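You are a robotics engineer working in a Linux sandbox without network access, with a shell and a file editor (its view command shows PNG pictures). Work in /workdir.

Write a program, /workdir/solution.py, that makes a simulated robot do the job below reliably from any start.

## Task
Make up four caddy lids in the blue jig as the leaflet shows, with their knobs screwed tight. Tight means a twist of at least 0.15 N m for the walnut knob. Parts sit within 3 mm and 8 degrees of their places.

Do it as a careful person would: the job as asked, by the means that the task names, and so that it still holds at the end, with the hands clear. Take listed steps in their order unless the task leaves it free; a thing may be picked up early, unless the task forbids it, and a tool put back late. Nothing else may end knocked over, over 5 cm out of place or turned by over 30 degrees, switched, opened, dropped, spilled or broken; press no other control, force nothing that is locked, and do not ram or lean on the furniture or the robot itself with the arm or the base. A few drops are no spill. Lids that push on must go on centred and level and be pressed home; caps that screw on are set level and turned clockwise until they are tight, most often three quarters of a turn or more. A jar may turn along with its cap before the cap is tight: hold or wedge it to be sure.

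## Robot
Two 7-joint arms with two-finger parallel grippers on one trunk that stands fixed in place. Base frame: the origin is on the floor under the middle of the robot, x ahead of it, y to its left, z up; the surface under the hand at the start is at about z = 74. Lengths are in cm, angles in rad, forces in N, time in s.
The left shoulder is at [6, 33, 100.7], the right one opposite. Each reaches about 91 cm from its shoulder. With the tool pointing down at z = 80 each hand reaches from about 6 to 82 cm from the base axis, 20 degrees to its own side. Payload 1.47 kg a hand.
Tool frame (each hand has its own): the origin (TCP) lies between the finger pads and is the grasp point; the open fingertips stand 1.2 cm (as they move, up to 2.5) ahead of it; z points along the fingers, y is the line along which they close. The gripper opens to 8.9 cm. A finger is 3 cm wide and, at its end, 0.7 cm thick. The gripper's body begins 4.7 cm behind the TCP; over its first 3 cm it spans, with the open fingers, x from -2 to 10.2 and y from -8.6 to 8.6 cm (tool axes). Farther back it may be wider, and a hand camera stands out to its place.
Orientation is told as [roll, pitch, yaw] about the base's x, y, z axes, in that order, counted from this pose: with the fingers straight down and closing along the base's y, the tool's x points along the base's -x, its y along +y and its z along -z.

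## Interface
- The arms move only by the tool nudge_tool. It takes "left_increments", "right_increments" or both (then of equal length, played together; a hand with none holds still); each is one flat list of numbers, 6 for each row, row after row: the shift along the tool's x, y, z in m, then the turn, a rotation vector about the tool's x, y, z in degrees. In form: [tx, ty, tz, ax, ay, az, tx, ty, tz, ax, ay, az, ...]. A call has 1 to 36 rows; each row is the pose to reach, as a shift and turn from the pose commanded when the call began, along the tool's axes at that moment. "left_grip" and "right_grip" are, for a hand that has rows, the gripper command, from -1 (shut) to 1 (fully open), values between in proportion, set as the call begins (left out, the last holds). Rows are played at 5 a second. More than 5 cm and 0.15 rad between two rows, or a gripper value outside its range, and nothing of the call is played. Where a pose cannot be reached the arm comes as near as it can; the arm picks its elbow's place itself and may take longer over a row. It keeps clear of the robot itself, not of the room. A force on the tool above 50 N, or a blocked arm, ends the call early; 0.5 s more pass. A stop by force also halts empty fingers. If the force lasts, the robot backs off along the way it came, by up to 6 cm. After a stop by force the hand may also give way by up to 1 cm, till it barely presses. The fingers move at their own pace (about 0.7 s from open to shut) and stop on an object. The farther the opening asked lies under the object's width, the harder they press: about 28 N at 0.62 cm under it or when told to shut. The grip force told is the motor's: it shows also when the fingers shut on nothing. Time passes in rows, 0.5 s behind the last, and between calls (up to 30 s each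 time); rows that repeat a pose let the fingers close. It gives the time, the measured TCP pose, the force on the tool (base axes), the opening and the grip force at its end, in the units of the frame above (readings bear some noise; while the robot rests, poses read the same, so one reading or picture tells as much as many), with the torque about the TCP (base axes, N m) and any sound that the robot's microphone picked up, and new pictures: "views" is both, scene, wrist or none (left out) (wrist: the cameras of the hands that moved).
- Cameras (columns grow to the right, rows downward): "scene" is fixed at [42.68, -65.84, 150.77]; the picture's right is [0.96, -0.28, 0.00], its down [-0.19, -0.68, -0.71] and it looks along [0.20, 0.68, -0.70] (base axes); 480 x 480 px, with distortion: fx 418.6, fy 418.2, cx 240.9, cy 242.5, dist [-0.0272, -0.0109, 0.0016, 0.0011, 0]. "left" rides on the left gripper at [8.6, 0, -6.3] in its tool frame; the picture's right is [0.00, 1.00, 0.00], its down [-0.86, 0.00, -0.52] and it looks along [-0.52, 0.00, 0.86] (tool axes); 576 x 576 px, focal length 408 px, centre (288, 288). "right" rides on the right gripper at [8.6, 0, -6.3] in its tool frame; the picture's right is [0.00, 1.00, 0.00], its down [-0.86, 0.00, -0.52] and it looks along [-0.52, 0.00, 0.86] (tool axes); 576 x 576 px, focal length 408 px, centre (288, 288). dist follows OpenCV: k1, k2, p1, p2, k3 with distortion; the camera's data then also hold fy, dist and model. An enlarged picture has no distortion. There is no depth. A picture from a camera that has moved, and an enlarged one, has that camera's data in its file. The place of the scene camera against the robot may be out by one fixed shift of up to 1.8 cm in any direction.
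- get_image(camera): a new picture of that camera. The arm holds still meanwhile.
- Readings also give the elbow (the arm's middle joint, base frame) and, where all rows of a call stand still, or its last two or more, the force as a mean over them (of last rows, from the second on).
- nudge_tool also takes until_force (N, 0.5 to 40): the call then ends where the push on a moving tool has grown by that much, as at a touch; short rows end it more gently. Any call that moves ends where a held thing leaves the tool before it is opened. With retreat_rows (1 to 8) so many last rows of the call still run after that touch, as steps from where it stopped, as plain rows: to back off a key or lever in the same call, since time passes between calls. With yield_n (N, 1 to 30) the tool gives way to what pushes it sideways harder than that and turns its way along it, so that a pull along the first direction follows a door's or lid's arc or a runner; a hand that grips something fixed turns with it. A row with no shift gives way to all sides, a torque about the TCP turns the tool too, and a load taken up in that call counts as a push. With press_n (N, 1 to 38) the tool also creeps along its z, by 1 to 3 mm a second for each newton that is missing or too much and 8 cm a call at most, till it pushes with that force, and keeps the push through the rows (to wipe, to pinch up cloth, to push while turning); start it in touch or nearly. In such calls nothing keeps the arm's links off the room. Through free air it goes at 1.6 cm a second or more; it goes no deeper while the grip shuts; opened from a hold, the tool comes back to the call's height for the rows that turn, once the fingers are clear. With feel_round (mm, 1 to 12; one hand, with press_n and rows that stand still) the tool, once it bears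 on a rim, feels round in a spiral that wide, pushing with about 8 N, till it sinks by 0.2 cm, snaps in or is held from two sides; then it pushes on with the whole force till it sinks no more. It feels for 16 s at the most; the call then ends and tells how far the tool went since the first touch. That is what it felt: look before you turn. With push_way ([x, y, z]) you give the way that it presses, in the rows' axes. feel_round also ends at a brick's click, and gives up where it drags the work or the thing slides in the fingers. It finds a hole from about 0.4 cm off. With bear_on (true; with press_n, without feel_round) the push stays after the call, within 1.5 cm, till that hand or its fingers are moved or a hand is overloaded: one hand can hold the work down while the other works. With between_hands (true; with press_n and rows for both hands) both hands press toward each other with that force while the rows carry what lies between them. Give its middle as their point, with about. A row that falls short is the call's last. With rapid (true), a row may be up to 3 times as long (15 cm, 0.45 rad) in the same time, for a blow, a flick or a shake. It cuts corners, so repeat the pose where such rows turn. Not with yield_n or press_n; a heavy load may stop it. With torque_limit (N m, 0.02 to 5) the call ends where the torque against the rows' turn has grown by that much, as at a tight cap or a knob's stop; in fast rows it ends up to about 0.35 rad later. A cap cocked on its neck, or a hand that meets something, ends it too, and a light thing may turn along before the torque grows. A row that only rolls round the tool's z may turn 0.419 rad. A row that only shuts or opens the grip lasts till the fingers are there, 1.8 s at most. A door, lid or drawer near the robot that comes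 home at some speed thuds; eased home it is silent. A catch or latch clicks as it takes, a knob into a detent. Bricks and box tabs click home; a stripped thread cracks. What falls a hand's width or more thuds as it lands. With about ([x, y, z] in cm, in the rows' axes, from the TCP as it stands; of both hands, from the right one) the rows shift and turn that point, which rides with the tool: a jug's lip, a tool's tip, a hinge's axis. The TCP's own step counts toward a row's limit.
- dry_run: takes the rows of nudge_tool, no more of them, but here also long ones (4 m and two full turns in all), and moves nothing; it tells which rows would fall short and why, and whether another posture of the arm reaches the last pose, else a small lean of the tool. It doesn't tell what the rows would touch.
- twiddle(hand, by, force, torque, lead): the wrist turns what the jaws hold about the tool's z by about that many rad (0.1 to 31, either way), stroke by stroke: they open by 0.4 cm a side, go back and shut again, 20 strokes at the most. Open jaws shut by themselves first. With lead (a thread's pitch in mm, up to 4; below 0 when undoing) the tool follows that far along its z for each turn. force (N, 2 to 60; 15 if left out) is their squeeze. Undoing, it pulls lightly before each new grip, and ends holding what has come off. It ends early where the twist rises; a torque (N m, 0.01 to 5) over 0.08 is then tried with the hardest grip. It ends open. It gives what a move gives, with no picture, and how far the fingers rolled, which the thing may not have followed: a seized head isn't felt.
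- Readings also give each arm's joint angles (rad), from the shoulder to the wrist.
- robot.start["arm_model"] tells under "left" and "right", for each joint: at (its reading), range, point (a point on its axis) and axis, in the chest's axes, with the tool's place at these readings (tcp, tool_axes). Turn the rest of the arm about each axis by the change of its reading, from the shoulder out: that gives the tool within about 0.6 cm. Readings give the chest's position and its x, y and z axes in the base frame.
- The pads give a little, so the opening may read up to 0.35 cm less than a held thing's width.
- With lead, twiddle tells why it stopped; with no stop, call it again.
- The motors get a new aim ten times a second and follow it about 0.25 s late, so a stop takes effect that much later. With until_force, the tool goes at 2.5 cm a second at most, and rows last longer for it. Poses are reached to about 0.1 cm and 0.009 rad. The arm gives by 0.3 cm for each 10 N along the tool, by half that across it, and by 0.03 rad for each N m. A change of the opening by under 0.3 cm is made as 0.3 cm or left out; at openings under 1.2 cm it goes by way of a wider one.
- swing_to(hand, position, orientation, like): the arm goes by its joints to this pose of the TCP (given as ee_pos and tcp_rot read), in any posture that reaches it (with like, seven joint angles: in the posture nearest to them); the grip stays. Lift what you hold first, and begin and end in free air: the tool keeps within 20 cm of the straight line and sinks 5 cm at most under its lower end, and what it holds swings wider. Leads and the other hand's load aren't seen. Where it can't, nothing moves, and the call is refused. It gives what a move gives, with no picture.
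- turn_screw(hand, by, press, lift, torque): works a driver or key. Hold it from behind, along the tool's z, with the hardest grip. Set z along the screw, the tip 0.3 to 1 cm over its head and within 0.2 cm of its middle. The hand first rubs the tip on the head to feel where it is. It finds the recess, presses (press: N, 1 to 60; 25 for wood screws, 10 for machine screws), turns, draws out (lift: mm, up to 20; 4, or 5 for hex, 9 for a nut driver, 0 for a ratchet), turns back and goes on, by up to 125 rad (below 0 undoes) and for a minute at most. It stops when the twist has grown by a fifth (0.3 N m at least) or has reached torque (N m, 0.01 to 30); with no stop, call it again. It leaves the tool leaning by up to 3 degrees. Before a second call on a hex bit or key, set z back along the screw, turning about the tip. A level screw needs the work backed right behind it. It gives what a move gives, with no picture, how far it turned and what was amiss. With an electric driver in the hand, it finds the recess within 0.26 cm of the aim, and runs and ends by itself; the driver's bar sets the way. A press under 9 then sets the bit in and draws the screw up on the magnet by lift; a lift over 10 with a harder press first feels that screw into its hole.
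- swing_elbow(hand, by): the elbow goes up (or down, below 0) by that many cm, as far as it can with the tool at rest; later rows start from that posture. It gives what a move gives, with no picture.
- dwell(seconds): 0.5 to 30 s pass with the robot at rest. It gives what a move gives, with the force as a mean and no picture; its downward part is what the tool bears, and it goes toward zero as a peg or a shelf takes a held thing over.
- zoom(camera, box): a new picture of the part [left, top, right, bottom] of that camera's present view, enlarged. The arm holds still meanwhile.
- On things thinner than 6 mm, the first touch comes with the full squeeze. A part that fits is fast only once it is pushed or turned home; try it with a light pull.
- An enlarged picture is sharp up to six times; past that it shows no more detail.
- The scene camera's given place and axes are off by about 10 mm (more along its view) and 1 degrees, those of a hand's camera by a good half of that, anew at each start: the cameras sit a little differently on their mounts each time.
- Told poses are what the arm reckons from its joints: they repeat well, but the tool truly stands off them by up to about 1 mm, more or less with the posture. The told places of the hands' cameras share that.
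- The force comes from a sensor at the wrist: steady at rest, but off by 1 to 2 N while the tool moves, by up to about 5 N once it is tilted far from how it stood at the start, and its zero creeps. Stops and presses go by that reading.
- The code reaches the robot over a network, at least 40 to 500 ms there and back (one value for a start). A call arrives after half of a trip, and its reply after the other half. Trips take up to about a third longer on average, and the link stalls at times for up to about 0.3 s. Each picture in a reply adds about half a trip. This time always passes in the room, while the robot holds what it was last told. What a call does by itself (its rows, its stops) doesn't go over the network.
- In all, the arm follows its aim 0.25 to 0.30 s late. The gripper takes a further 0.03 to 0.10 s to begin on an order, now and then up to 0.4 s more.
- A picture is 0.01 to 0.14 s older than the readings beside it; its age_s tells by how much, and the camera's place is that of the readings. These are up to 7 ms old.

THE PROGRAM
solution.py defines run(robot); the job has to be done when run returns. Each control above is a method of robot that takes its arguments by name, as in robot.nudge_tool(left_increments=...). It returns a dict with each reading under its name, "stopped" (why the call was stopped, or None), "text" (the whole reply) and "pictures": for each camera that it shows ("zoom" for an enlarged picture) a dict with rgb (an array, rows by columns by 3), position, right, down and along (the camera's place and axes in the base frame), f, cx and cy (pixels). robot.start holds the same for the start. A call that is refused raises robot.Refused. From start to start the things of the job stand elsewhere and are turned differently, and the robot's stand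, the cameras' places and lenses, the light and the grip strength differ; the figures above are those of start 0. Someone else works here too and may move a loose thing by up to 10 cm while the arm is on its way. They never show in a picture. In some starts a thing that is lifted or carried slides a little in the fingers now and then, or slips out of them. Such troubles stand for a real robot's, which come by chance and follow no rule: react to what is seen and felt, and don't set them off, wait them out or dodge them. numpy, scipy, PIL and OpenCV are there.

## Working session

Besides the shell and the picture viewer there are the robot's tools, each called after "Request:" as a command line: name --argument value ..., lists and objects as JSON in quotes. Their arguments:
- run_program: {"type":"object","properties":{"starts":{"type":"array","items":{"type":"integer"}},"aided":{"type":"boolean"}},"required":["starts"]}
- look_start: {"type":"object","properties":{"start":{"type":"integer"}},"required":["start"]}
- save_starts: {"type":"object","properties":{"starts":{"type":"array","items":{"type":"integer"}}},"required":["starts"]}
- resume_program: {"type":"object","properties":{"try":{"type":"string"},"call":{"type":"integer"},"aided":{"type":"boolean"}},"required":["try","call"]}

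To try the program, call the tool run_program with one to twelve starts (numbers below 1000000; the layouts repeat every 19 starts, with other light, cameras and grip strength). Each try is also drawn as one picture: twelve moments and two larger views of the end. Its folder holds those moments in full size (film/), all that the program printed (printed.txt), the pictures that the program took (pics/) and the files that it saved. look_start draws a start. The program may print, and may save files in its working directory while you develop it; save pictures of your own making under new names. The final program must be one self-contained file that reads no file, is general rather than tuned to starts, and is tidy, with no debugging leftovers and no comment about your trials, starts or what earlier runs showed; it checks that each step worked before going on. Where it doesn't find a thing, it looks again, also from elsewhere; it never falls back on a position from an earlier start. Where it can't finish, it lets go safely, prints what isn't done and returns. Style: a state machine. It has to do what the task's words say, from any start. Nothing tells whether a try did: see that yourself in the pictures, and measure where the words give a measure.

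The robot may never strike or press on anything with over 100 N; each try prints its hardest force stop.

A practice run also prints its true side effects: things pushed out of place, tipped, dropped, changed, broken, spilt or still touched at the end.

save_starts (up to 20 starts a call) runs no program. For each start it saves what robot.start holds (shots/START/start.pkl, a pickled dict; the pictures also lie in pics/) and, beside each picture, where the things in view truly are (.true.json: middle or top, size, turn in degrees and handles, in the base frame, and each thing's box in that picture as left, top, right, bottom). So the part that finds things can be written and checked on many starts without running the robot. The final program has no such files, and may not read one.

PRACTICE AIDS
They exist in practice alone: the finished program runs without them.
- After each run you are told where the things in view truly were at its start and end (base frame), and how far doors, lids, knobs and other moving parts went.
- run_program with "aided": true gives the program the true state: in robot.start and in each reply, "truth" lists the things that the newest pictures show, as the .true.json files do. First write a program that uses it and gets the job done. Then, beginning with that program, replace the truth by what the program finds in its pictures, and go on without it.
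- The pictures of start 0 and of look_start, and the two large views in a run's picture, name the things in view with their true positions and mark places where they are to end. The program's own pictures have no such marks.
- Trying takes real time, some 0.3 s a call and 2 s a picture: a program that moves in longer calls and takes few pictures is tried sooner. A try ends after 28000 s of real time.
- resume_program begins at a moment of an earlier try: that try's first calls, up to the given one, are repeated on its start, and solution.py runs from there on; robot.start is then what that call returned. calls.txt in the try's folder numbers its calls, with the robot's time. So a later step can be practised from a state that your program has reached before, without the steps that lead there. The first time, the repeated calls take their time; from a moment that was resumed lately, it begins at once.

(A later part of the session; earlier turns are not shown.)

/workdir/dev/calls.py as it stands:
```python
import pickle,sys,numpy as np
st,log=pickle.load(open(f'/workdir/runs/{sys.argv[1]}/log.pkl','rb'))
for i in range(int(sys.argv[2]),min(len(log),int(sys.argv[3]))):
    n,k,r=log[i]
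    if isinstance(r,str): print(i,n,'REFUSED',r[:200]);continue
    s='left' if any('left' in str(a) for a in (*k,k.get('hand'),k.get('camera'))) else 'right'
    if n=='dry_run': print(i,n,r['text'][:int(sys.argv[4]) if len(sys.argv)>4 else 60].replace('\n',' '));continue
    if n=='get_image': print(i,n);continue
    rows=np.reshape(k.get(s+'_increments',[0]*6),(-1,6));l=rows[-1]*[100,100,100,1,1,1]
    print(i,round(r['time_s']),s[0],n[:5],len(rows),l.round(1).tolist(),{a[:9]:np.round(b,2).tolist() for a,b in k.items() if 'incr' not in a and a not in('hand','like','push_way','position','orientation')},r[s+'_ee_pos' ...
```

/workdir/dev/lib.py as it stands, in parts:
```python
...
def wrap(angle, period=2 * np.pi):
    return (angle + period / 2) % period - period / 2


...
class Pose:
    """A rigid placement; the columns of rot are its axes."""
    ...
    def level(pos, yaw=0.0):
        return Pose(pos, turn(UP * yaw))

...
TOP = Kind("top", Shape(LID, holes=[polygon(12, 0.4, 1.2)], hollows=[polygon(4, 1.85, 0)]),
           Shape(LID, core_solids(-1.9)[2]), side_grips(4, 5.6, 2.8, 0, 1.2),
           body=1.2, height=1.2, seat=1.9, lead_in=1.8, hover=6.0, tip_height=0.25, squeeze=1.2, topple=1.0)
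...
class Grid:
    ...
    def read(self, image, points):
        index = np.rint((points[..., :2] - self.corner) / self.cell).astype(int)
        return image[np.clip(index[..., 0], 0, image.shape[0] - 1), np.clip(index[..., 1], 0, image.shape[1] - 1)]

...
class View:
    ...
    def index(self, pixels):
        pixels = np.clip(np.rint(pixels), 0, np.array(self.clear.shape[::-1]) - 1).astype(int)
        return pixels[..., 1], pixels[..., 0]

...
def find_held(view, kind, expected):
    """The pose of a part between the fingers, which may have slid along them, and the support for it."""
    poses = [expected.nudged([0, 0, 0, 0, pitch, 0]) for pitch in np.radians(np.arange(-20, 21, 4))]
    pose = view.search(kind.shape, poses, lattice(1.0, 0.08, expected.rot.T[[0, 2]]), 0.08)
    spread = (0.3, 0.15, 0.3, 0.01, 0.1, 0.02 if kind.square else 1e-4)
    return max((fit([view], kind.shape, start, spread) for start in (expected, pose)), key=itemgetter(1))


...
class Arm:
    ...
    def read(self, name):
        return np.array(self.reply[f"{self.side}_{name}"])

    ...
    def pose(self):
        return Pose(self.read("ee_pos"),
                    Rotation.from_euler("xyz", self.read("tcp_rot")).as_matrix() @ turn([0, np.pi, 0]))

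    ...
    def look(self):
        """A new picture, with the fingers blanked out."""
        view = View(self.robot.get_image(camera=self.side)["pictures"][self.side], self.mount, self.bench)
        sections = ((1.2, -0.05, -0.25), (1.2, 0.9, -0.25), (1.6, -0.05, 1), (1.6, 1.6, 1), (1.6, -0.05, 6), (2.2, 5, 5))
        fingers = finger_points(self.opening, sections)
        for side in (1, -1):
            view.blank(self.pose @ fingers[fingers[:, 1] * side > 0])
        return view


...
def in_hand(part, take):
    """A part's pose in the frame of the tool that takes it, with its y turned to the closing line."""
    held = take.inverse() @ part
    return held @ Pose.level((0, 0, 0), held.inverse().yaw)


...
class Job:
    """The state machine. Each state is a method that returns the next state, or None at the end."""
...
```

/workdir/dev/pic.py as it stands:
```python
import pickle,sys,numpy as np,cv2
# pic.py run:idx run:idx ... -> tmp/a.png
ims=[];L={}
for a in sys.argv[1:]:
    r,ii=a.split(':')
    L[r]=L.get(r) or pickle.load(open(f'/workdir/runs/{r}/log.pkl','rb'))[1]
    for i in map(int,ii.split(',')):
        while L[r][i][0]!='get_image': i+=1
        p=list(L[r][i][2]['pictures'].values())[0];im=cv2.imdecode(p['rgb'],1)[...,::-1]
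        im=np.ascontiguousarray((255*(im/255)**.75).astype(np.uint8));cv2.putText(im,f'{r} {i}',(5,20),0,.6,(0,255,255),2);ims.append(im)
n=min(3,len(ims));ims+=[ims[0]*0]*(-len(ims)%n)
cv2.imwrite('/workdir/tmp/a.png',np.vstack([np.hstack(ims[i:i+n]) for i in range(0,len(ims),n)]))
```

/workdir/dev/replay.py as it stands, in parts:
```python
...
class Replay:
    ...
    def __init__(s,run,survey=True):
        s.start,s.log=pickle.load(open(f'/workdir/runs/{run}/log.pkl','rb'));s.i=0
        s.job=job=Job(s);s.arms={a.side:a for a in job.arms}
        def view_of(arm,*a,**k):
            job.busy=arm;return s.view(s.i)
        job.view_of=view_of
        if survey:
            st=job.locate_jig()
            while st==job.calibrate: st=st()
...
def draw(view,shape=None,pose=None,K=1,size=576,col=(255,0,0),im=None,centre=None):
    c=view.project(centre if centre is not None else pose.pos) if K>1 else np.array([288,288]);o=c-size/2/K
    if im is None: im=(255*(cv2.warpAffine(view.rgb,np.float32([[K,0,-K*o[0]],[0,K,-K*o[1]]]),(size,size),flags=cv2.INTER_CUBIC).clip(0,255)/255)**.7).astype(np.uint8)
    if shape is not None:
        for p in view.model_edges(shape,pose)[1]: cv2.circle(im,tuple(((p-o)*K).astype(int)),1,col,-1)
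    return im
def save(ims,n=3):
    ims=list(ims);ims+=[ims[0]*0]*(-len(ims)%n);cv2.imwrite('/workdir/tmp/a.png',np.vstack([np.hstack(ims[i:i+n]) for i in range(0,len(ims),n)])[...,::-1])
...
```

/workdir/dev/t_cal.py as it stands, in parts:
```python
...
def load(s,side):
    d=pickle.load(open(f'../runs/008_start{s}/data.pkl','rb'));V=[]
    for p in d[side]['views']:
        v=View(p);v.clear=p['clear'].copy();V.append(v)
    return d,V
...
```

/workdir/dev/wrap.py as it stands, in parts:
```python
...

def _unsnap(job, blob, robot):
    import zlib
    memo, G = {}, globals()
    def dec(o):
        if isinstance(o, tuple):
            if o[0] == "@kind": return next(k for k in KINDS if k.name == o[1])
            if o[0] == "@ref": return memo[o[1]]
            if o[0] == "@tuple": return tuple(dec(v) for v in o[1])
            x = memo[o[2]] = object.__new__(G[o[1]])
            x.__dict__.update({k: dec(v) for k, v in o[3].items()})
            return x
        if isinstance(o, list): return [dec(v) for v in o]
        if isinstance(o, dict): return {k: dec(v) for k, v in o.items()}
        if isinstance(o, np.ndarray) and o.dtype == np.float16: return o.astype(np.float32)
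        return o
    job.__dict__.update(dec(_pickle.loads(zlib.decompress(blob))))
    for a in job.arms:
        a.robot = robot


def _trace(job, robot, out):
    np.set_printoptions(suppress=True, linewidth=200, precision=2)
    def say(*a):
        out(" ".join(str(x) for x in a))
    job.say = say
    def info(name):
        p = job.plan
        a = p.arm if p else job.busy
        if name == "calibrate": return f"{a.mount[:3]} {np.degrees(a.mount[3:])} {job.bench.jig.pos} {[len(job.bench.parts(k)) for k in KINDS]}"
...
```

```bash
cd /workdir; awk '/choose top/{f=1} f' runs/012_start8/trace.txt | cut -c1-175 | head -130
```

```text
   259 #173-173 choose top [ 48.06 -22.43  73.95] right cost 0.1 pitch 0 swing 303>304 pocket 0 
   273 #173-181 approach [ 48.1  -22.46  73.82] 
   279 #181-184 take w 5.62 f 27.6 held [0.  0.  2.6] 
   283 #184-187 carry  
           find_held top [-0.06  0.01 -0.06] [ 0.1  -0.47  0.39] 0.94
           find_seated seal [-0.02 -0.06  0.03] [-0.01  0.02 -0.32] 1.00
   283 #187-188 align w 5.62 seat [-0.02 -0.06  0.03] 
   290 #188-190 insert h -0.12 off [0.11 0.06] F [-1.1 -0.5  5. ] 
           find_seated top [ 0.08 -0.11 -0.06] [-0.29  0.25  0.15] 0.96
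   294 #190-193 release  
   294 #193-193 choose top [ 58.6  -26.55  73.84] right cost 0.1 pitch 0 swing 77>117 pocket 1 
   302 #193-199 approach [ 58.57 -26.68  73.83] 
   308 #199-202 take w 5.62 f 27.8 held [0.   0.   2.49] 
   !! carry the right hand did not arrive: stopped in row 8 (right hand): the held thing left the tool; the commanded pose is now the measured one
   312 #202-205 carry  
   315 #205-207 recover  
   327 #207-219 inspect [3, 2, 2, 2] [0, 0, 3, 4] leads [] 
   327 #219-219 choose top [ 62.27 -16.94  73.96] right cost 0.0 pitch 0 swing 180>211 pocket 3 
   331 #219-222 approach [ 62.16 -16.98  73.97] 
   337 #222-225 take w 5.62 f 28.2 held [0.   0.   2.45] 
   340 #225-228 carry  
           find_held top [-0.03  0.05 -0.06] [-0.18  0.1   0.27] 0.76
           find_seated seal [-0.05 -0.06  0.03] [-0.03  0.05  0.09] 1.00
   340 #228-229 align w 5.62 seat [-0.05 -0.06  0.03] 
   381 #229-233 insert h 0.34 off [-0.28 -0.13] F [11.   1.3  5.2] 
   381 #233-233 retry  
   384 #233-236 carry  
           find_held top [-0.   -0.    0.04] [0.08 1.03 0.12] 0.76
           find_seated seal [-0.04  0.04  0.03] [-0.    0.03 -0.4 ] 1.00
   384 #236-237 align w 5.62 seat [-0.04  0.04  0.03] 
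   414 #237-241 insert h 0.36 off [0.07 0.08] F [-1.7 -0.3  1.7] 
   414 #241-241 retry  
   417 #241-244 carry  
           find_held top [-0.03 -0.04  0.03] [-0.07 -0.24 -0.01] 0.73
           find_seated seal [-0.    0.08  0.04] [ 0.01 -0.    0.27] 1.00
   417 #244-245 align w 5.62 seat [-0.    0.08  0.04] 
   447 #245-249 insert h 0.35 off [ 0.08 -0.22] F [-0.7  0.9  0.7] 
   !! retry the top does not go in
   447 #249-249 retry  
   447 #249-249 recover  
   450 #249-252 carry  
           find_held top [0.06 0.03 0.01] [ 0.17 -0.63  0.08] 0.72
   459 #252-258 put_down  
           find_astray at [ 44.4 -16.6  74.5] -> [ 44.41 -16.49  74.92] tilt 179 merit 1.39
   470 #258-270 inspect [3, 2, 2, 2] [0, 0, 3, 4] leads [] cpu 5
   470 #270-270 choose top ASTRAY [ 44.41 -16.49  74.92] right cost 21.5 pitch 0 swing 114>125 pocket None 
   480 #270-272 approach [ 44.41 -16.49  74.92] 
   485 #272-275 take w 5.62 f 28.0 held [-0.11  0.02  1.62] 
   489 #275-278 carry  
           find_held top [-0.18 -0.02 -0.06] [ 0.7  -1.12 -0.66] 0.68
   499 #278-284 put_down  
           find_astray at [39.  -5.5 74.5] -> [38.95 -5.52 74.95] tilt 179 merit 1.37
   511 #284-296 inspect [3, 2, 2, 2] [0, 0, 3, 4] leads [] cpu 5
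   511 #296-296 choose top ASTRAY [38.95 -5.52 74.95] right cost 21.5 pitch 0 swing 129>140 pocket None 
   522 #296-298 approach [38.95 -5.52 74.95] 
   527 #298-301 take w 5.62 f 27.8 held [-0.07  0.05  1.69] 
   532 #301-304 carry  
           find_held top [-0.29 -0.   -0.24] [ 0.24 -1.55 -0.2 ] 0.61
   541 #304-310 put_down  
           find_astray at [ 45.6 -14.5  74.5] -> [ 45.49 -14.58  75.06] tilt 179 merit 1.43
   554 #310-322 inspect [3, 2, 2, 2] [0, 0, 3, 4] leads [] cpu 5
   554 #322-322 choose top ASTRAY [ 45.49 -14.58  75.06] right cost 21.9 pitch 0 swing 323>218 pocket None 
   564 #322-324 approach [ 45.49 -14.58  75.06] 
   569 #324-327 take w 5.62 f 28.1 held [-0.25 -0.03  1.83] 
   575 #327-330 carry  
           find_held top [ 0.54 -0.   -1.07] [-0.13 21.31 -0.  ] 1.00
   584 #330-336 put_down  
           find_astray at [ 59.7 -27.1  74.5] -> [ 59.75 -27.    75.19] tilt 179 merit 1.46
   594 #336-348 inspect [3, 2, 2, 2] [0, 0, 3, 4] leads [] cpu 5
   594 #348-348 choose top ASTRAY [ 59.75 -27.    75.19] right cost 21.2 pitch 0 swing 35>147 pocket None 
   603 #348-350 approach [ 59.75 -27.    75.19] 
   608 #350-353 take w 5.62 f 28.1 held [-0.27  0.04  1.88] 
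   !! carry the right hand did not arrive: stopped in row 17 (right hand): the held thing left the tool; the commanded pose is now the measured one
   614 #353-356 carry  
   617 #356-358 recover  
           find_astray at [ 63.9 -27.7  74.5] -> [ 63.97 -27.75  75.2 ] tilt 180 merit 1.30
   629 #358-370 inspect [3, 2, 2, 2] [0, 0, 3, 4] leads [] cpu 5
   629 #370-370 choose top ASTRAY [ 63.97 -27.75  75.2 ] right cost 20.8 pitch 0 swing 287>219 pocket None 
   638 #370-372 approach [ 63.97 -27.75  75.2 ] 
   643 #372-375 take w 5.62 f 27.7 held [-0.33  0.03  1.94] 
   649 #375-378 carry  
           find_held top [-0.49  0.   -0.17] [ 0.11 19.34  0.03] 0.98
   660 #378-384 put_down  
           find_astray at [ 62.7 -40.   74.5] -> [ 62.66 -40.01  75.18] tilt 180 merit 1.44
   670 #384-396 inspect [3, 2, 2, 2] [0, 0, 3, 4] leads [] cpu 5
   670 #396-396 choose top ASTRAY [ 62.66 -40.01  75.18] right cost 21.1 pitch 0 swing 36>135 pocket None 
   679 #396-398 approach [ 62.66 -40.01  75.18] 
   683 #398-401 take w 5.62 f 28.2 held [-0.29  0.02  1.94] 
   690 #401-404 carry  
           find_held top [-0.53 -0.   -0.16] [ 0.26 21.17 -0.03] 0.93
   700 #404-410 put_down  
           find_astray at [ 64.5 -27.1  74.5] -> [ 64.28 -27.09  75.16] tilt 180 merit 1.43
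   712 #410-422 inspect [3, 2, 2, 2] [0, 0, 3, 4] leads [] cpu 5
   712 #422-422 choose top ASTRAY [ 64.28 -27.09  75.16] right cost 21.3 pitch 0 swing 317>218 pocket None 
   722 #422-424 approach [ 64.28 -27.09  75.16] 
   727 #424-427 take w 5.62 f 27.9 held [-0.23 -0.01  1.92] 
   733 #427-430 carry  
           find_held top [-0.31  0.   -0.23] [-0.03 20.61 -0.06] 1.00
   743 #430-436 put_down  
           find_astray at [ 64.5 -40.3  74.5] -> [ 64.49 -40.08  75.19] tilt 180 merit 1.41
   754 #436-448 inspect [3, 2, 2, 2] [0, 0, 3, 4] leads [] cpu 5
   754 #448-448 choose top ASTRAY [ 64.49 -40.08  75.19] right cost 21.0 pitch 0 swing 36>134 pocket None 
   762 #448-450 approach [ 64.49 -40.08  75.19] 
   767 #450-453 take w 5.62 f 28.1 held [-0.26 -0.02  1.89] 
   !! carry the top is not in the right hand
   769 #453-454 carry  
   772 #454-456 recover  
           find_astray at [ 64.2 -40.   74.5] -> [ 64.12 -39.93  75.18] tilt 180 merit 1.34
   783 #456-468 inspect [3, 2, 2, 2] [0, 0, 3, 4] leads [] cpu 5
   783 #468-468 choose top ASTRAY [ 64.12 -39.93  75.18] right cost 21.2 pitch 0 swing 309>197 pocket None 
   792 #468-470 approach [ 64.12 -39.93  75.18] 
   797 #470-473 take w 5.62 f 28.0 held [-0.27  0.02  1.91] 
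   804 #473-476 carry  
           find_held top [-0.47  0.   -0.46] [-0.09 13.82  0.09] 1.00
   814 #476-482 put_down  
           find_astray at [ 60.3 -33.7  74.5] -> [ 60.19 -33.6   75.15] tilt 179 merit 1.46
   826 #482-494 inspect [3, 2, 2, 2] [0, 0, 3, 4] leads [] cpu 5
   826 #494-494 choose top ASTRAY [ 60.19 -33.6   75.15] right cost 20.8 pitch 0 swing 195>195 pocket None 
   838 #494-496 approach [ 60.19 -33.6   75.15] 
   842 #496-499 take w 5.62 f 27.5 held [-0.11  0.01  1.65] 
   848 #499-502 carry  
           find_held top [-0.11  0.07 -0.01] [-0.12 -0.21 -0.42] 0.71
   858 #502-508 put_down  
           find_astray at [ 72.6 -35.2  74.5] -> [ 72.41 -35.14  75.21] tilt 180 merit 1.38
   870 #508-520 inspect [3, 2, 2, 2] [0, 0, 3, 4] leads [] cpu 5
   870 #520-520 choose top ASTRAY [ 72.41 -35.14  75.21] right cost 21.0 pitch 0 swing 283>201 pocket None 
   885 #520-525 approach [ 72.41 -35.14  75.21] 
   !! take the top is not in the right hand
   890 #525-528 take w 4.37 f 0.7 held None 
   893 #528-530 recover  
```

```bash
cd /workdir && python dev/pic.py 012_start8:199,207,213,222,228,258 ; python dev/calls.py 012_start8 202 207 | cut -c1-220
```

```text
202 310 r nudge 5 [-0.0, -0.0, -5.8, 0.0, 0.0, 0.0] {} [58.47, -26.69, 82.04] -70 F [-0.4, 0.3, 0.0] M 0.0 w 5.62 27.7 
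203 dry_run every row is in reach
204 312 r nudge 8 [19.9, 11.7, -3.0, -0.1, 0.0, 19.7] {} [62.53, -5.21, 84.9] -89 F [-0.4, 0.2, -0.1] M 0.0 w 4.41 0.1 stopped in row 8 (right hand): the held thing left the tool; the comma
205 313 r nudge 2 [0.0, 0.0, 0.0, 0.0, 0.0, 0.0] {'right_gri': 0.26} [62.53, -5.23, 84.89] -89 F [-0.2, 0.1, 0.1] M 0.0 w 5.62 0.0 
206 315 r nudge 6 [0.0, -0.0, -8.0, 0.0, 0.0, 0.0] {} [62.56, -5.26, 92.93] -89 F [-0.2, 0.2, 0.4] M 0.0 w 5.62 0.1 
```

View /workdir/tmp/a.png

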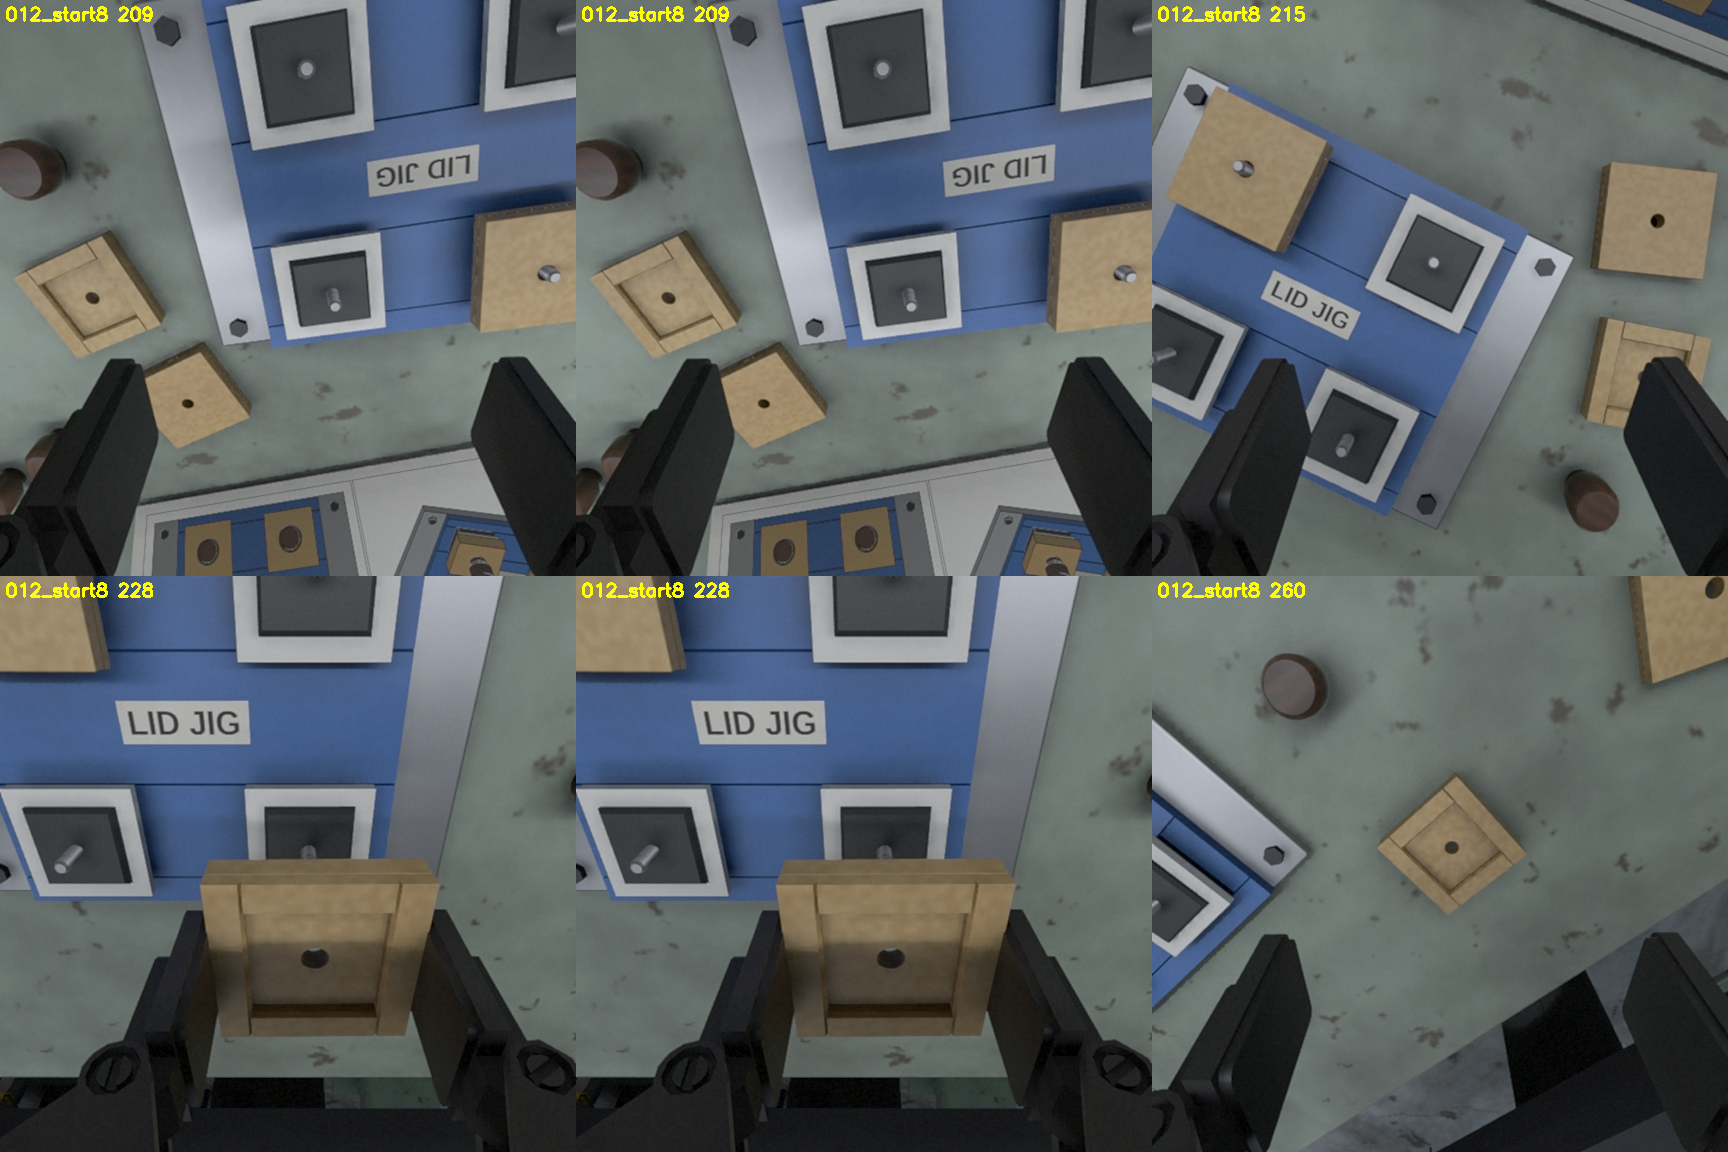

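```bash
cd /workdir && grep -n -B3 -A14 '!!' runs/012_start23/trace.txt | cut -c1-165 | head -100
```

```text
102-   387 #214-214 choose top [ 64.04 -16.23  73.98] right cost 0.0 pitch 0 swing 273>306 pocket 3 
103-   391 #214-217 approach [ 64.08 -16.11  73.9 ] 
104-   397 #217-220 take w 5.6 f 27.7 held [0.   0.   2.55] 
105:   !! carry the top is not in the right hand
106-   399 #220-221 carry  
107-   403 #221-223 recover  
108-           find_astray at [ 64.2 -16.   74.5] -> [ 64.06 -15.99  73.97] tilt 0 merit 1.46
109-   416 #223-235 inspect [3, 3, 2, 2] [0, 0, 2, 4] leads [] cpu 5
110-   416 #235-235 choose top [ 64.09 -16.01  73.93] right cost 0.0 pitch 0 swing 180>216 pocket 3 
111-   427 #235-238 approach [ 64.01 -16.02  73.93] 
112-   433 #238-241 take w 5.6 f 27.5 held [0.   0.   2.47] 
113-   438 #241-244 carry  
114-           find_held top [-0.01  0.09  0.01] [ 0.05  0.2  -0.27] 0.96
115-           find_seated seal [0.06 0.04 0.03] [ 0.03 -0.01  0.39] 1.00
116-   438 #244-245 align w 5.6 seat [0.06 0.04 0.03] 
117-   446 #245-247 insert h -0.03 off [-0.03 -0.01] F [-0.1 -0.5 -0.4] 
118-           find_seated top [-0.03 -0.03 -0.04] [-0.18  0.38 -0.13] 0.96
119-   449 #247-250 release  
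--
144-   605 #322-322 choose knob [ 74.26 -18.04  73.99] right cost 0.2 pitch 0 swing 72>96 pocket 3 
145-   620 #322-328 approach [ 74.34 -18.12  73.97] 
146-   627 #328-331 take w 2.55 f 28.0 held [0.   0.   3.05] 
147:   !! carry the right hand did not arrive: stopped in row 4 (right hand): the held thing left the tool; the commanded pose is now the measured one
148-   631 #331-334 carry  
149-   634 #334-336 recover  
150-           find_astray at [ 69.9 -13.   75.5] -> [ 69.71 -12.96  76.7 ] tilt 179 merit 0.38
151-   648 #336-348 inspect [3, 4, 3, 3] [0, 0, 0, 3] leads [] 
152-   648 #348-348 choose knob [ 69.73 -12.87  73.97] right cost 0.0 pitch 0 swing 48>51 pocket 3 
153-   665 #348-354 approach [ 69.73 -12.87  73.97] 
154-           find_astray at [ 69.6 -13.   75.5] -> [ 69.74 -13.    76.71] tilt 180 merit 0.36
155-   679 #354-366 inspect [3, 4, 3, 3] [0, 0, 0, 3] leads [] 
156-   679 #366-366 choose knob [ 69.66 -12.99  73.94] right cost 0.0 pitch 0 swing 47>51 pocket 3 
157-   697 #366-372 approach [ 69.66 -12.99  73.94] 
158-           find_astray at [ 69.9 -13.   75.5] -> [ 69.73 -13.    76.72] tilt 179 merit 0.34
159-   711 #372-384 inspect [3, 4, 3, 3] [0, 0, 0, 2] leads [] 
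160-   723 #384-390 search [3, 4, 3, 3] [0, 0, 0, 2] leads [[54.6, 8.9, 75.3]] 
161-   744 #390-404 inspect [3, 4, 3, 3] [0, 0, 0, 2] leads [[56.4, 24.5, 74.5]] 
--
163-   760 #404-416 inspect [3, 4, 3, 3] [0, 0, 0, 3] leads [] 
164-   760 #416-416 choose knob ASTRAY [54.   29.98 74.85] left cost 20.2 pitch 0 swing 268>273 pocket None 
165-   776 #416-421 approach [54.   29.98 74.85] 
166:   !! take the knob is not in the left hand
167-   781 #421-424 take w 0.0 f 22.5 held None 
168-   785 #424-426 recover  
169-           find_astray at [53.4 28.7 74.5] -> [52.31 29.01 73.57] tilt 40 merit 0.33
170-           find_astray at [52.5 24.2 75.5] -> [53.55 23.99 73.54] tilt 52 merit 0.19
171-   798 #426-438 inspect [3, 4, 3, 3] [0, 0, 0, 2] leads [[52.5, 24.2, 75.5], [63.0, 27.2, 74.5]] 
172-           find_astray at [53.4 28.4 74.5] -> [54.32 27.14 74.85] tilt 87 merit -0.10
173-           find_astray at [51.  24.8 74.5] -> [50.78 23.72 74.92] tilt 102 merit -0.11
174-   816 #438-450 inspect [3, 4, 3, 3] [0, 0, 0, 2] leads [[63.0, 27.2, 74.5]] 
175-   833 #450-462 inspect [3, 4, 3, 3] [0, 0, 0, 2] leads [[60.6, 37.4, 74.5], [62.7, 37.1, 74.5]] 
176-           find_astray at [60.  37.1 74.5] -> [61.47 37.01 73.8 ] tilt 44 merit 0.43
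177-           find_astray at [62.4 36.8 74.5] -> [61.72 36.98 73.81] tilt 49 merit 0.43
178-   849 #462-474 inspect [3, 4, 3, 3] [0, 0, 0, 2] leads [[62.7, 37.1, 74.5]] 
179-           find_astray at [62.4 36.8 74.5] -> [62.65 36.96 73.67] tilt 46 merit 0.62
180-           find_astray at [60.3 37.1 74.5] -> [62.62 36.96 73.69] tilt 45 merit 0.61
```

```bash
cd /workdir && python dev/pic.py 012_start23:336,340,343,346,404,408; for s in 7 1 3 6 9; do echo == $s; grep -B2 -A6 '!!' runs/012_start$s/trace.txt | cut -c1-150 | head -24; done
```

```text
== 7
           find_held core [-0.05  0.01 -0.01] [-0.02  0.07 -0.01] 0.87
    86 #64-65 align w 4.4 seat [ 0.   -0.07  0.02] 
   !! insert the core is not in the left hand
    91 #65-67 insert h 1.58 off [-0. -0.] F [-0.4  0.1  0.9] 
    95 #67-69 recover  
           find_astray at [58.2 -4.  75.5] -> [58.32 -4.2  74.87] tilt 2 merit 1.10
   107 #69-81 inspect [0, 0, 1, 0] [3, 4, 4, 4] leads [] cpu 6
   107 #81-81 choose core [69.69 33.11 73.99] left cost 0.6 pitch 0 swing 50>132 pocket 3 
   117 #81-84 approach [69.83 33.16 73.99] 
   123 #84-87 take w 4.4 f 28.1 held [0.   0.   3.19] 
   !! carry the left hand did not arrive: stopped in row 9 (left hand): the held thing left the tool; the commanded pose is now the measured one
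   127 #87-90 carry  
   130 #90-92 recover  
           find_astray at [65.1 13.7 76.5] -> [65.1  13.6  76.02] tilt 0 merit 1.45
   143 #92-104 inspect [0, 0, 1, 0] [3, 4, 4, 4] leads [] cpu 9
   143 #104-104 choose core ASTRAY [65.1  13.6  76.02] left cost 2.4 pitch 0 swing 263>268 pocket None 
   155 #104-106 approach [65.1  13.6  76.02] 
== 1
   376 #173-176 release  
   376 #176-176 choose top [ 65.58 -18.6   73.98] right cost 0.1 pitch 0 swing 231>217 pocket 2 
   !! approach the left hand did not arrive: the arm fell short
   383 #176-178 approach [ 65.58 -18.6   73.98] 
   383 #178-178 recover  
   383 #178-178 choose top [ 65.58 -18.6   73.98] right cost 0.1 pitch 0 swing 321>307 pocket 2 
   398 #178-186 approach [ 65.66 -18.5   73.93] 
   405 #186-189 take w 5.6 f 28.2 held [0.   0.   2.52] 
   410 #189-192 carry  
== 3
   379 #204-204 choose top [ 44.68 -21.33  73.97] right cost 0.1 pitch 0 swing 257>307 pocket 2 
   382 #204-207 approach [ 44.67 -21.27  73.89] 
   !! take the top is not in the right hand
   388 #207-210 take w 4.35 f 0.1 held None 
   391 #210-212 recover  
           find_astray at [ 45.9 -25.3  79.5] -> [ 46.72 -29.15  73.93] tilt 1 merit 1.45
   402 #212-224 inspect [2, 3, 2, 2] [0, 0, 3, 4] leads [] cpu 9
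   402 #224-224 choose top [ 46.81 -29.16  73.88] right cost 0.1 pitch 0 swing 247>299 pocket 3 
   420 #224-230 approach [ 46.71 -29.1   73.93] 
== 6
   138 #86-89 approach [68.39 42.27 74.  ] 
   145 #89-92 take w 4.39 f 27.5 held [0.   0.   3.18] 
   !! carry the left hand did not arrive: stopped in row 14 (left hand): the held thing left the tool; the commanded pose is now the measured one
   150 #92-95 carry  
   154 #95-97 recover  
           find_astray at [54.   5.6 76.5] -> [54.11  5.43 75.57] tilt 0 merit 1.19
   166 #97-109 inspect [1, 0, 0, 1] [2, 4, 4, 4] leads [] cpu 6
   166 #109-109 choose core ASTRAY [54.11  5.43 75.57] left cost 2.0 pitch 0 swing 37>55 pocket None 
   182 #109-114 approach [54.11  5.43 75.57] 
--
   471 #293-293 choose knob [ 61.12 -18.18  74.01] right cost 0.0 pitch 0 swing 75>94 pocket 0 cpu 5
   481 #293-296 approach [ 61.04 -18.21  74.05] 
   !! take the knob is not in the right hand
   486 #296-299 take w 0.0 f 23.2 held None 
   490 #299-301 recover  
           find_astray at [ 56.7 -13.3  76.5] -> [ 56.43 -13.36  73.98] tilt 2 merit 0.51
   501 #301-313 inspect [3, 3, 3, 3] [0, 0, 0, 4] leads [] 
   501 #313-313 choose knob [ 75.35 -31.76  74.  ] right cost 0.0 pitch 0 swing 61>100 pocket 2 cpu 6
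   516 #313-316 approach [ 75.51 -31.84  74.01] 
== 9
   665 #346-346 choose knob [38.62 -3.6  74.01] right cost 0.1 pitch 0 swing 117>96 pocket 1 
   676 #346-352 approach [38.62 -3.57 74.04] 
   !! take the knob is not in the right hand
   683 #352-355 take w 0.0 f 22.1 held None 
   687 #355-357 recover  
           find_astray at [31.8 -2.2 77.5] -> [29.96 -2.1  74.06] tilt 3 merit 0.53
   702 #357-369 inspect [4, 3, 4, 3] [0, 0, 0, 2] leads [] 
   702 #369-369 choose knob [ 75.6  -32.28  73.99] right cost 0.1 pitch 0 swing 76>100 pocket 3 
   713 #369-372 approach [ 75.57 -32.24  74.04] 
```

View /workdir/tmp/a.png

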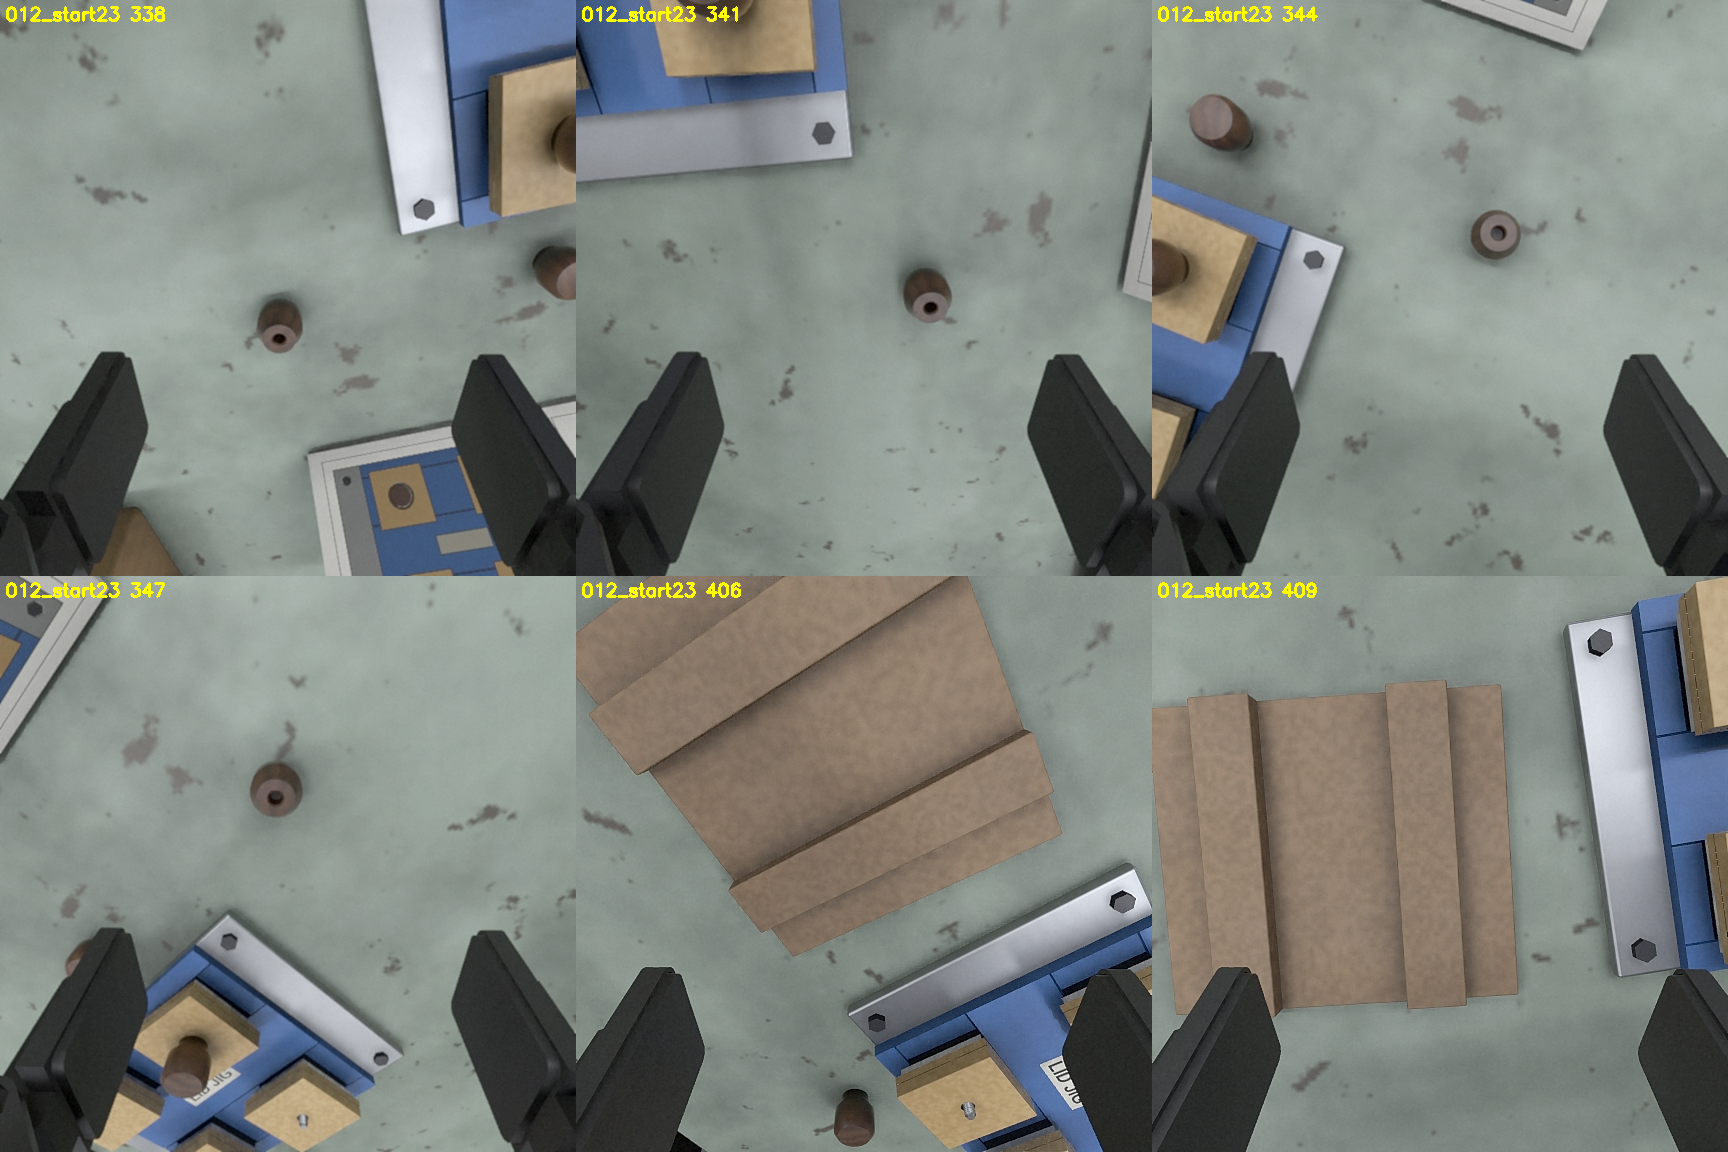

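```bash
cd /workdir && cat > dev/snap.py <<'EOF'
from lib import *
import pickle,time,sys
import numpy as np
np.set_printoptions(suppress=True,linewidth=200,precision=2)
_w=open('/workdir/dev/wrap.py').read()
exec(_w[_w.index('def _unsnap'):_w.index('def _trace')])
from replay import draw,save,benchmap
class Snap:
    """job state from a run's snapshot at/just before call i"""
    Refused=KeyError
    cache={}
    def __init__(s,run,i,name=None):
        if run not in s.cache:
            s.cache.clear()
            s.cache[run]=pickle.load(open(f'/workdir/runs/{run}/log.pkl','rb')),pickle.load(open(f'/workdir/runs/{run}/snaps.pkl','rb'))
        (s.start,s.log),s.snaps=s.cache[run]
        s.key=[k for k in s.snaps if k[0]<=i and name in(None,k[1])][-1]
        s.job=Job(s);_unsnap(s.job,s.snaps[s.key],s);s.i=s.key[0]
        s.arms={a.side:a for a in s.job.arms};s.bench=s.job.bench
        def view_of(arm,*a,**k):
            v=s.view(s.i);s.job.busy=s.arm;return v
        s.job.view_of=view_of
    def get_image(s,camera):
        r=s.log[s.i-1][2];return dict(r,pictures={c:dict(p,rgb=cv2.imdecode(p['rgb'],1)) for c,p in r['pictures'].items()})
    def view(s,i=None):
        i=s.i if i is None else i
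        while s.log[i][0]!='get_image': i+=1
        s.i=i+1;s.arm=arm=s.arms[s.log[i][1]['camera']]
        j=i-1
        while j>=0 and (s.log[j][0] in('get_image','dry_run') or isinstance(s.log[j][2],str)): j-=1
        arm.reply=s.log[j][2] if j>=0 else s.start;arm.aim=arm.pose
        return arm.look()
EOF
cd dev && cat > /tmp/t.py <<'EOF'
from snap import *
ims=[]
for c,t,p in ((270,275,278),(322,327,330),(370,375,378)):
    s=Snap('012_start8',c,'choose');part=[q for q in s.bench.loose if q.astray][0]
    arm=s.arms['right'];arm.reply=s.log[t-1][2];held=in_hand(part.pose,arm.pose)
    print(arm.read('tcp_rot'),np.degrees(arm.pose.tilt),arm.pose.pos)
    v=s.view(p);e=arm.pose@held;print(np.degrees(arm.pose.tilt),np.degrees(e.tilt))
    q,sup=find_held(v,TOP,e)
    ims.append(draw(v,TOP.shape,q,col=(0,255,0),im=draw(v,TOP.shape,e)))
s=Snap('012_start8',258,'inspect')
vs=[s.view() for _ in range(4)]
ps=Pose.level([44.41,-16.49,75.2],0)
ims+=[draw(v,K=5,centre=np.array([44.41,-16.49,75.2])) for v in vs[:3]]
save(ims)
EOF
PYTHONPATH=. python /tmp/t.py
```

```text
Traceback (most recent call last):
  File "/tmp/t.py", line 1, in <module>
    from snap import *
  File "/workdir/dev/snap.py", line 1, in <module>
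    from lib import *
  File "/workdir/dev/lib.py", line 10, in <module>
    import cv2
ModuleNotFoundError: No module named 'cv2'
```

View /workdir/tmp/a.png

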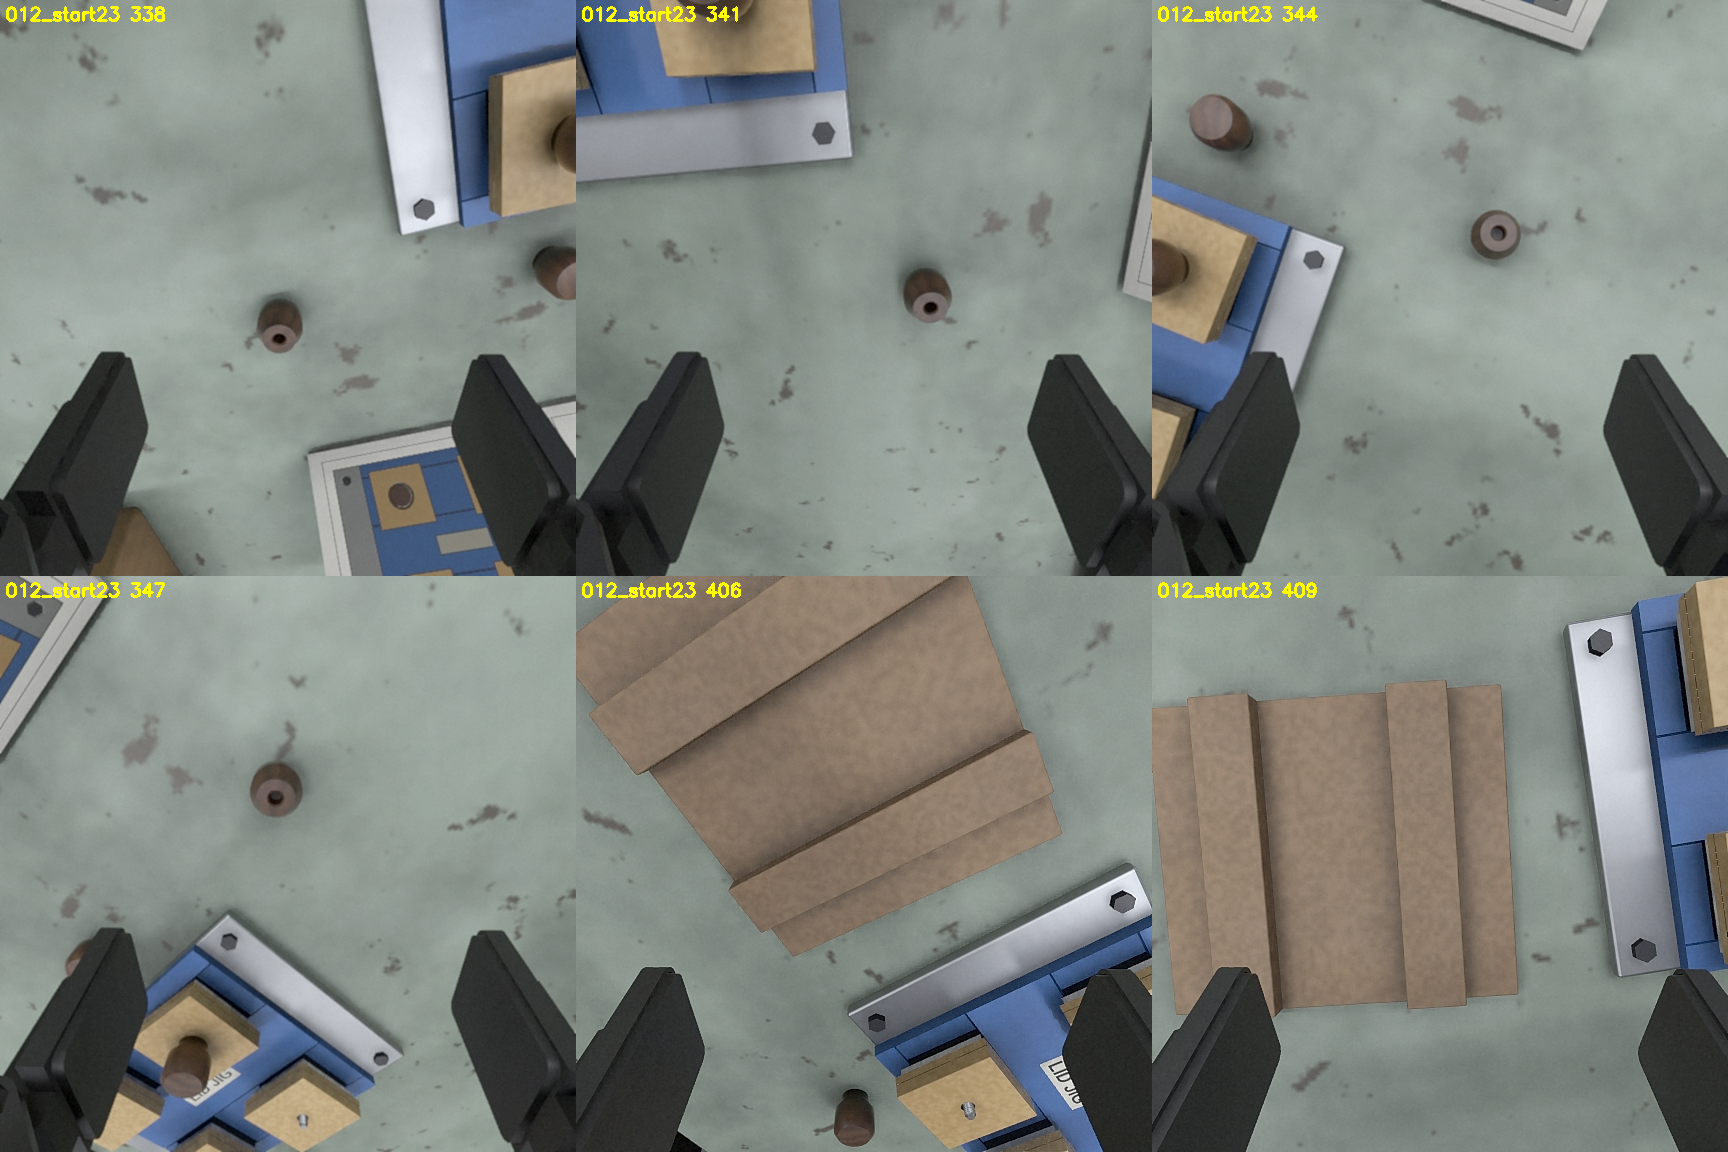

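```bash
cd /workdir && echo $PYTHONPATH | cut -c1-200; cp /tmp/t.py dev/t.py && python dev/t.py
```

```text
  File "/workdir/dev/t.py", line 4, in <module>
    s=Snap('012_start8',c,'choose');part=[q for q in s.bench.loose if q.astray][0]
  File "/workdir/dev/snap.py", line 18, in __init__
    s.job=Job(s);_unsnap(s.job,s.snaps[s.key],s);s.i=s.key[0]
                 ~~~~~~~^^^^^^^^^^^^^^^^^^^^^^^^
  File "<string>", line 16, in _unsnap
NameError: name '_pickle' is not defined. Did you mean: 'pickle'? Or did you forget to import '_pickle'?
```

```bash
cd /workdir && sed -i 's/^import numpy as np$/_pickle=pickle/' dev/snap.py && python dev/t.py
```

```text
[ 0.01 -0.1  -1.57] 174.20606364559546 [ 44.39 -16.22  76.53]
119.78049626468831 113.01732501042159
[-0.01 -0.39  1.08] 157.76580331100593 [ 45.02 -15.37  76.66]
119.78207015202791 97.90493047793827
[-0.   -0.52  1.35] 149.97621836721333 [ 63.72 -28.98  76.72]
119.78207015202794 89.70286341379499
```

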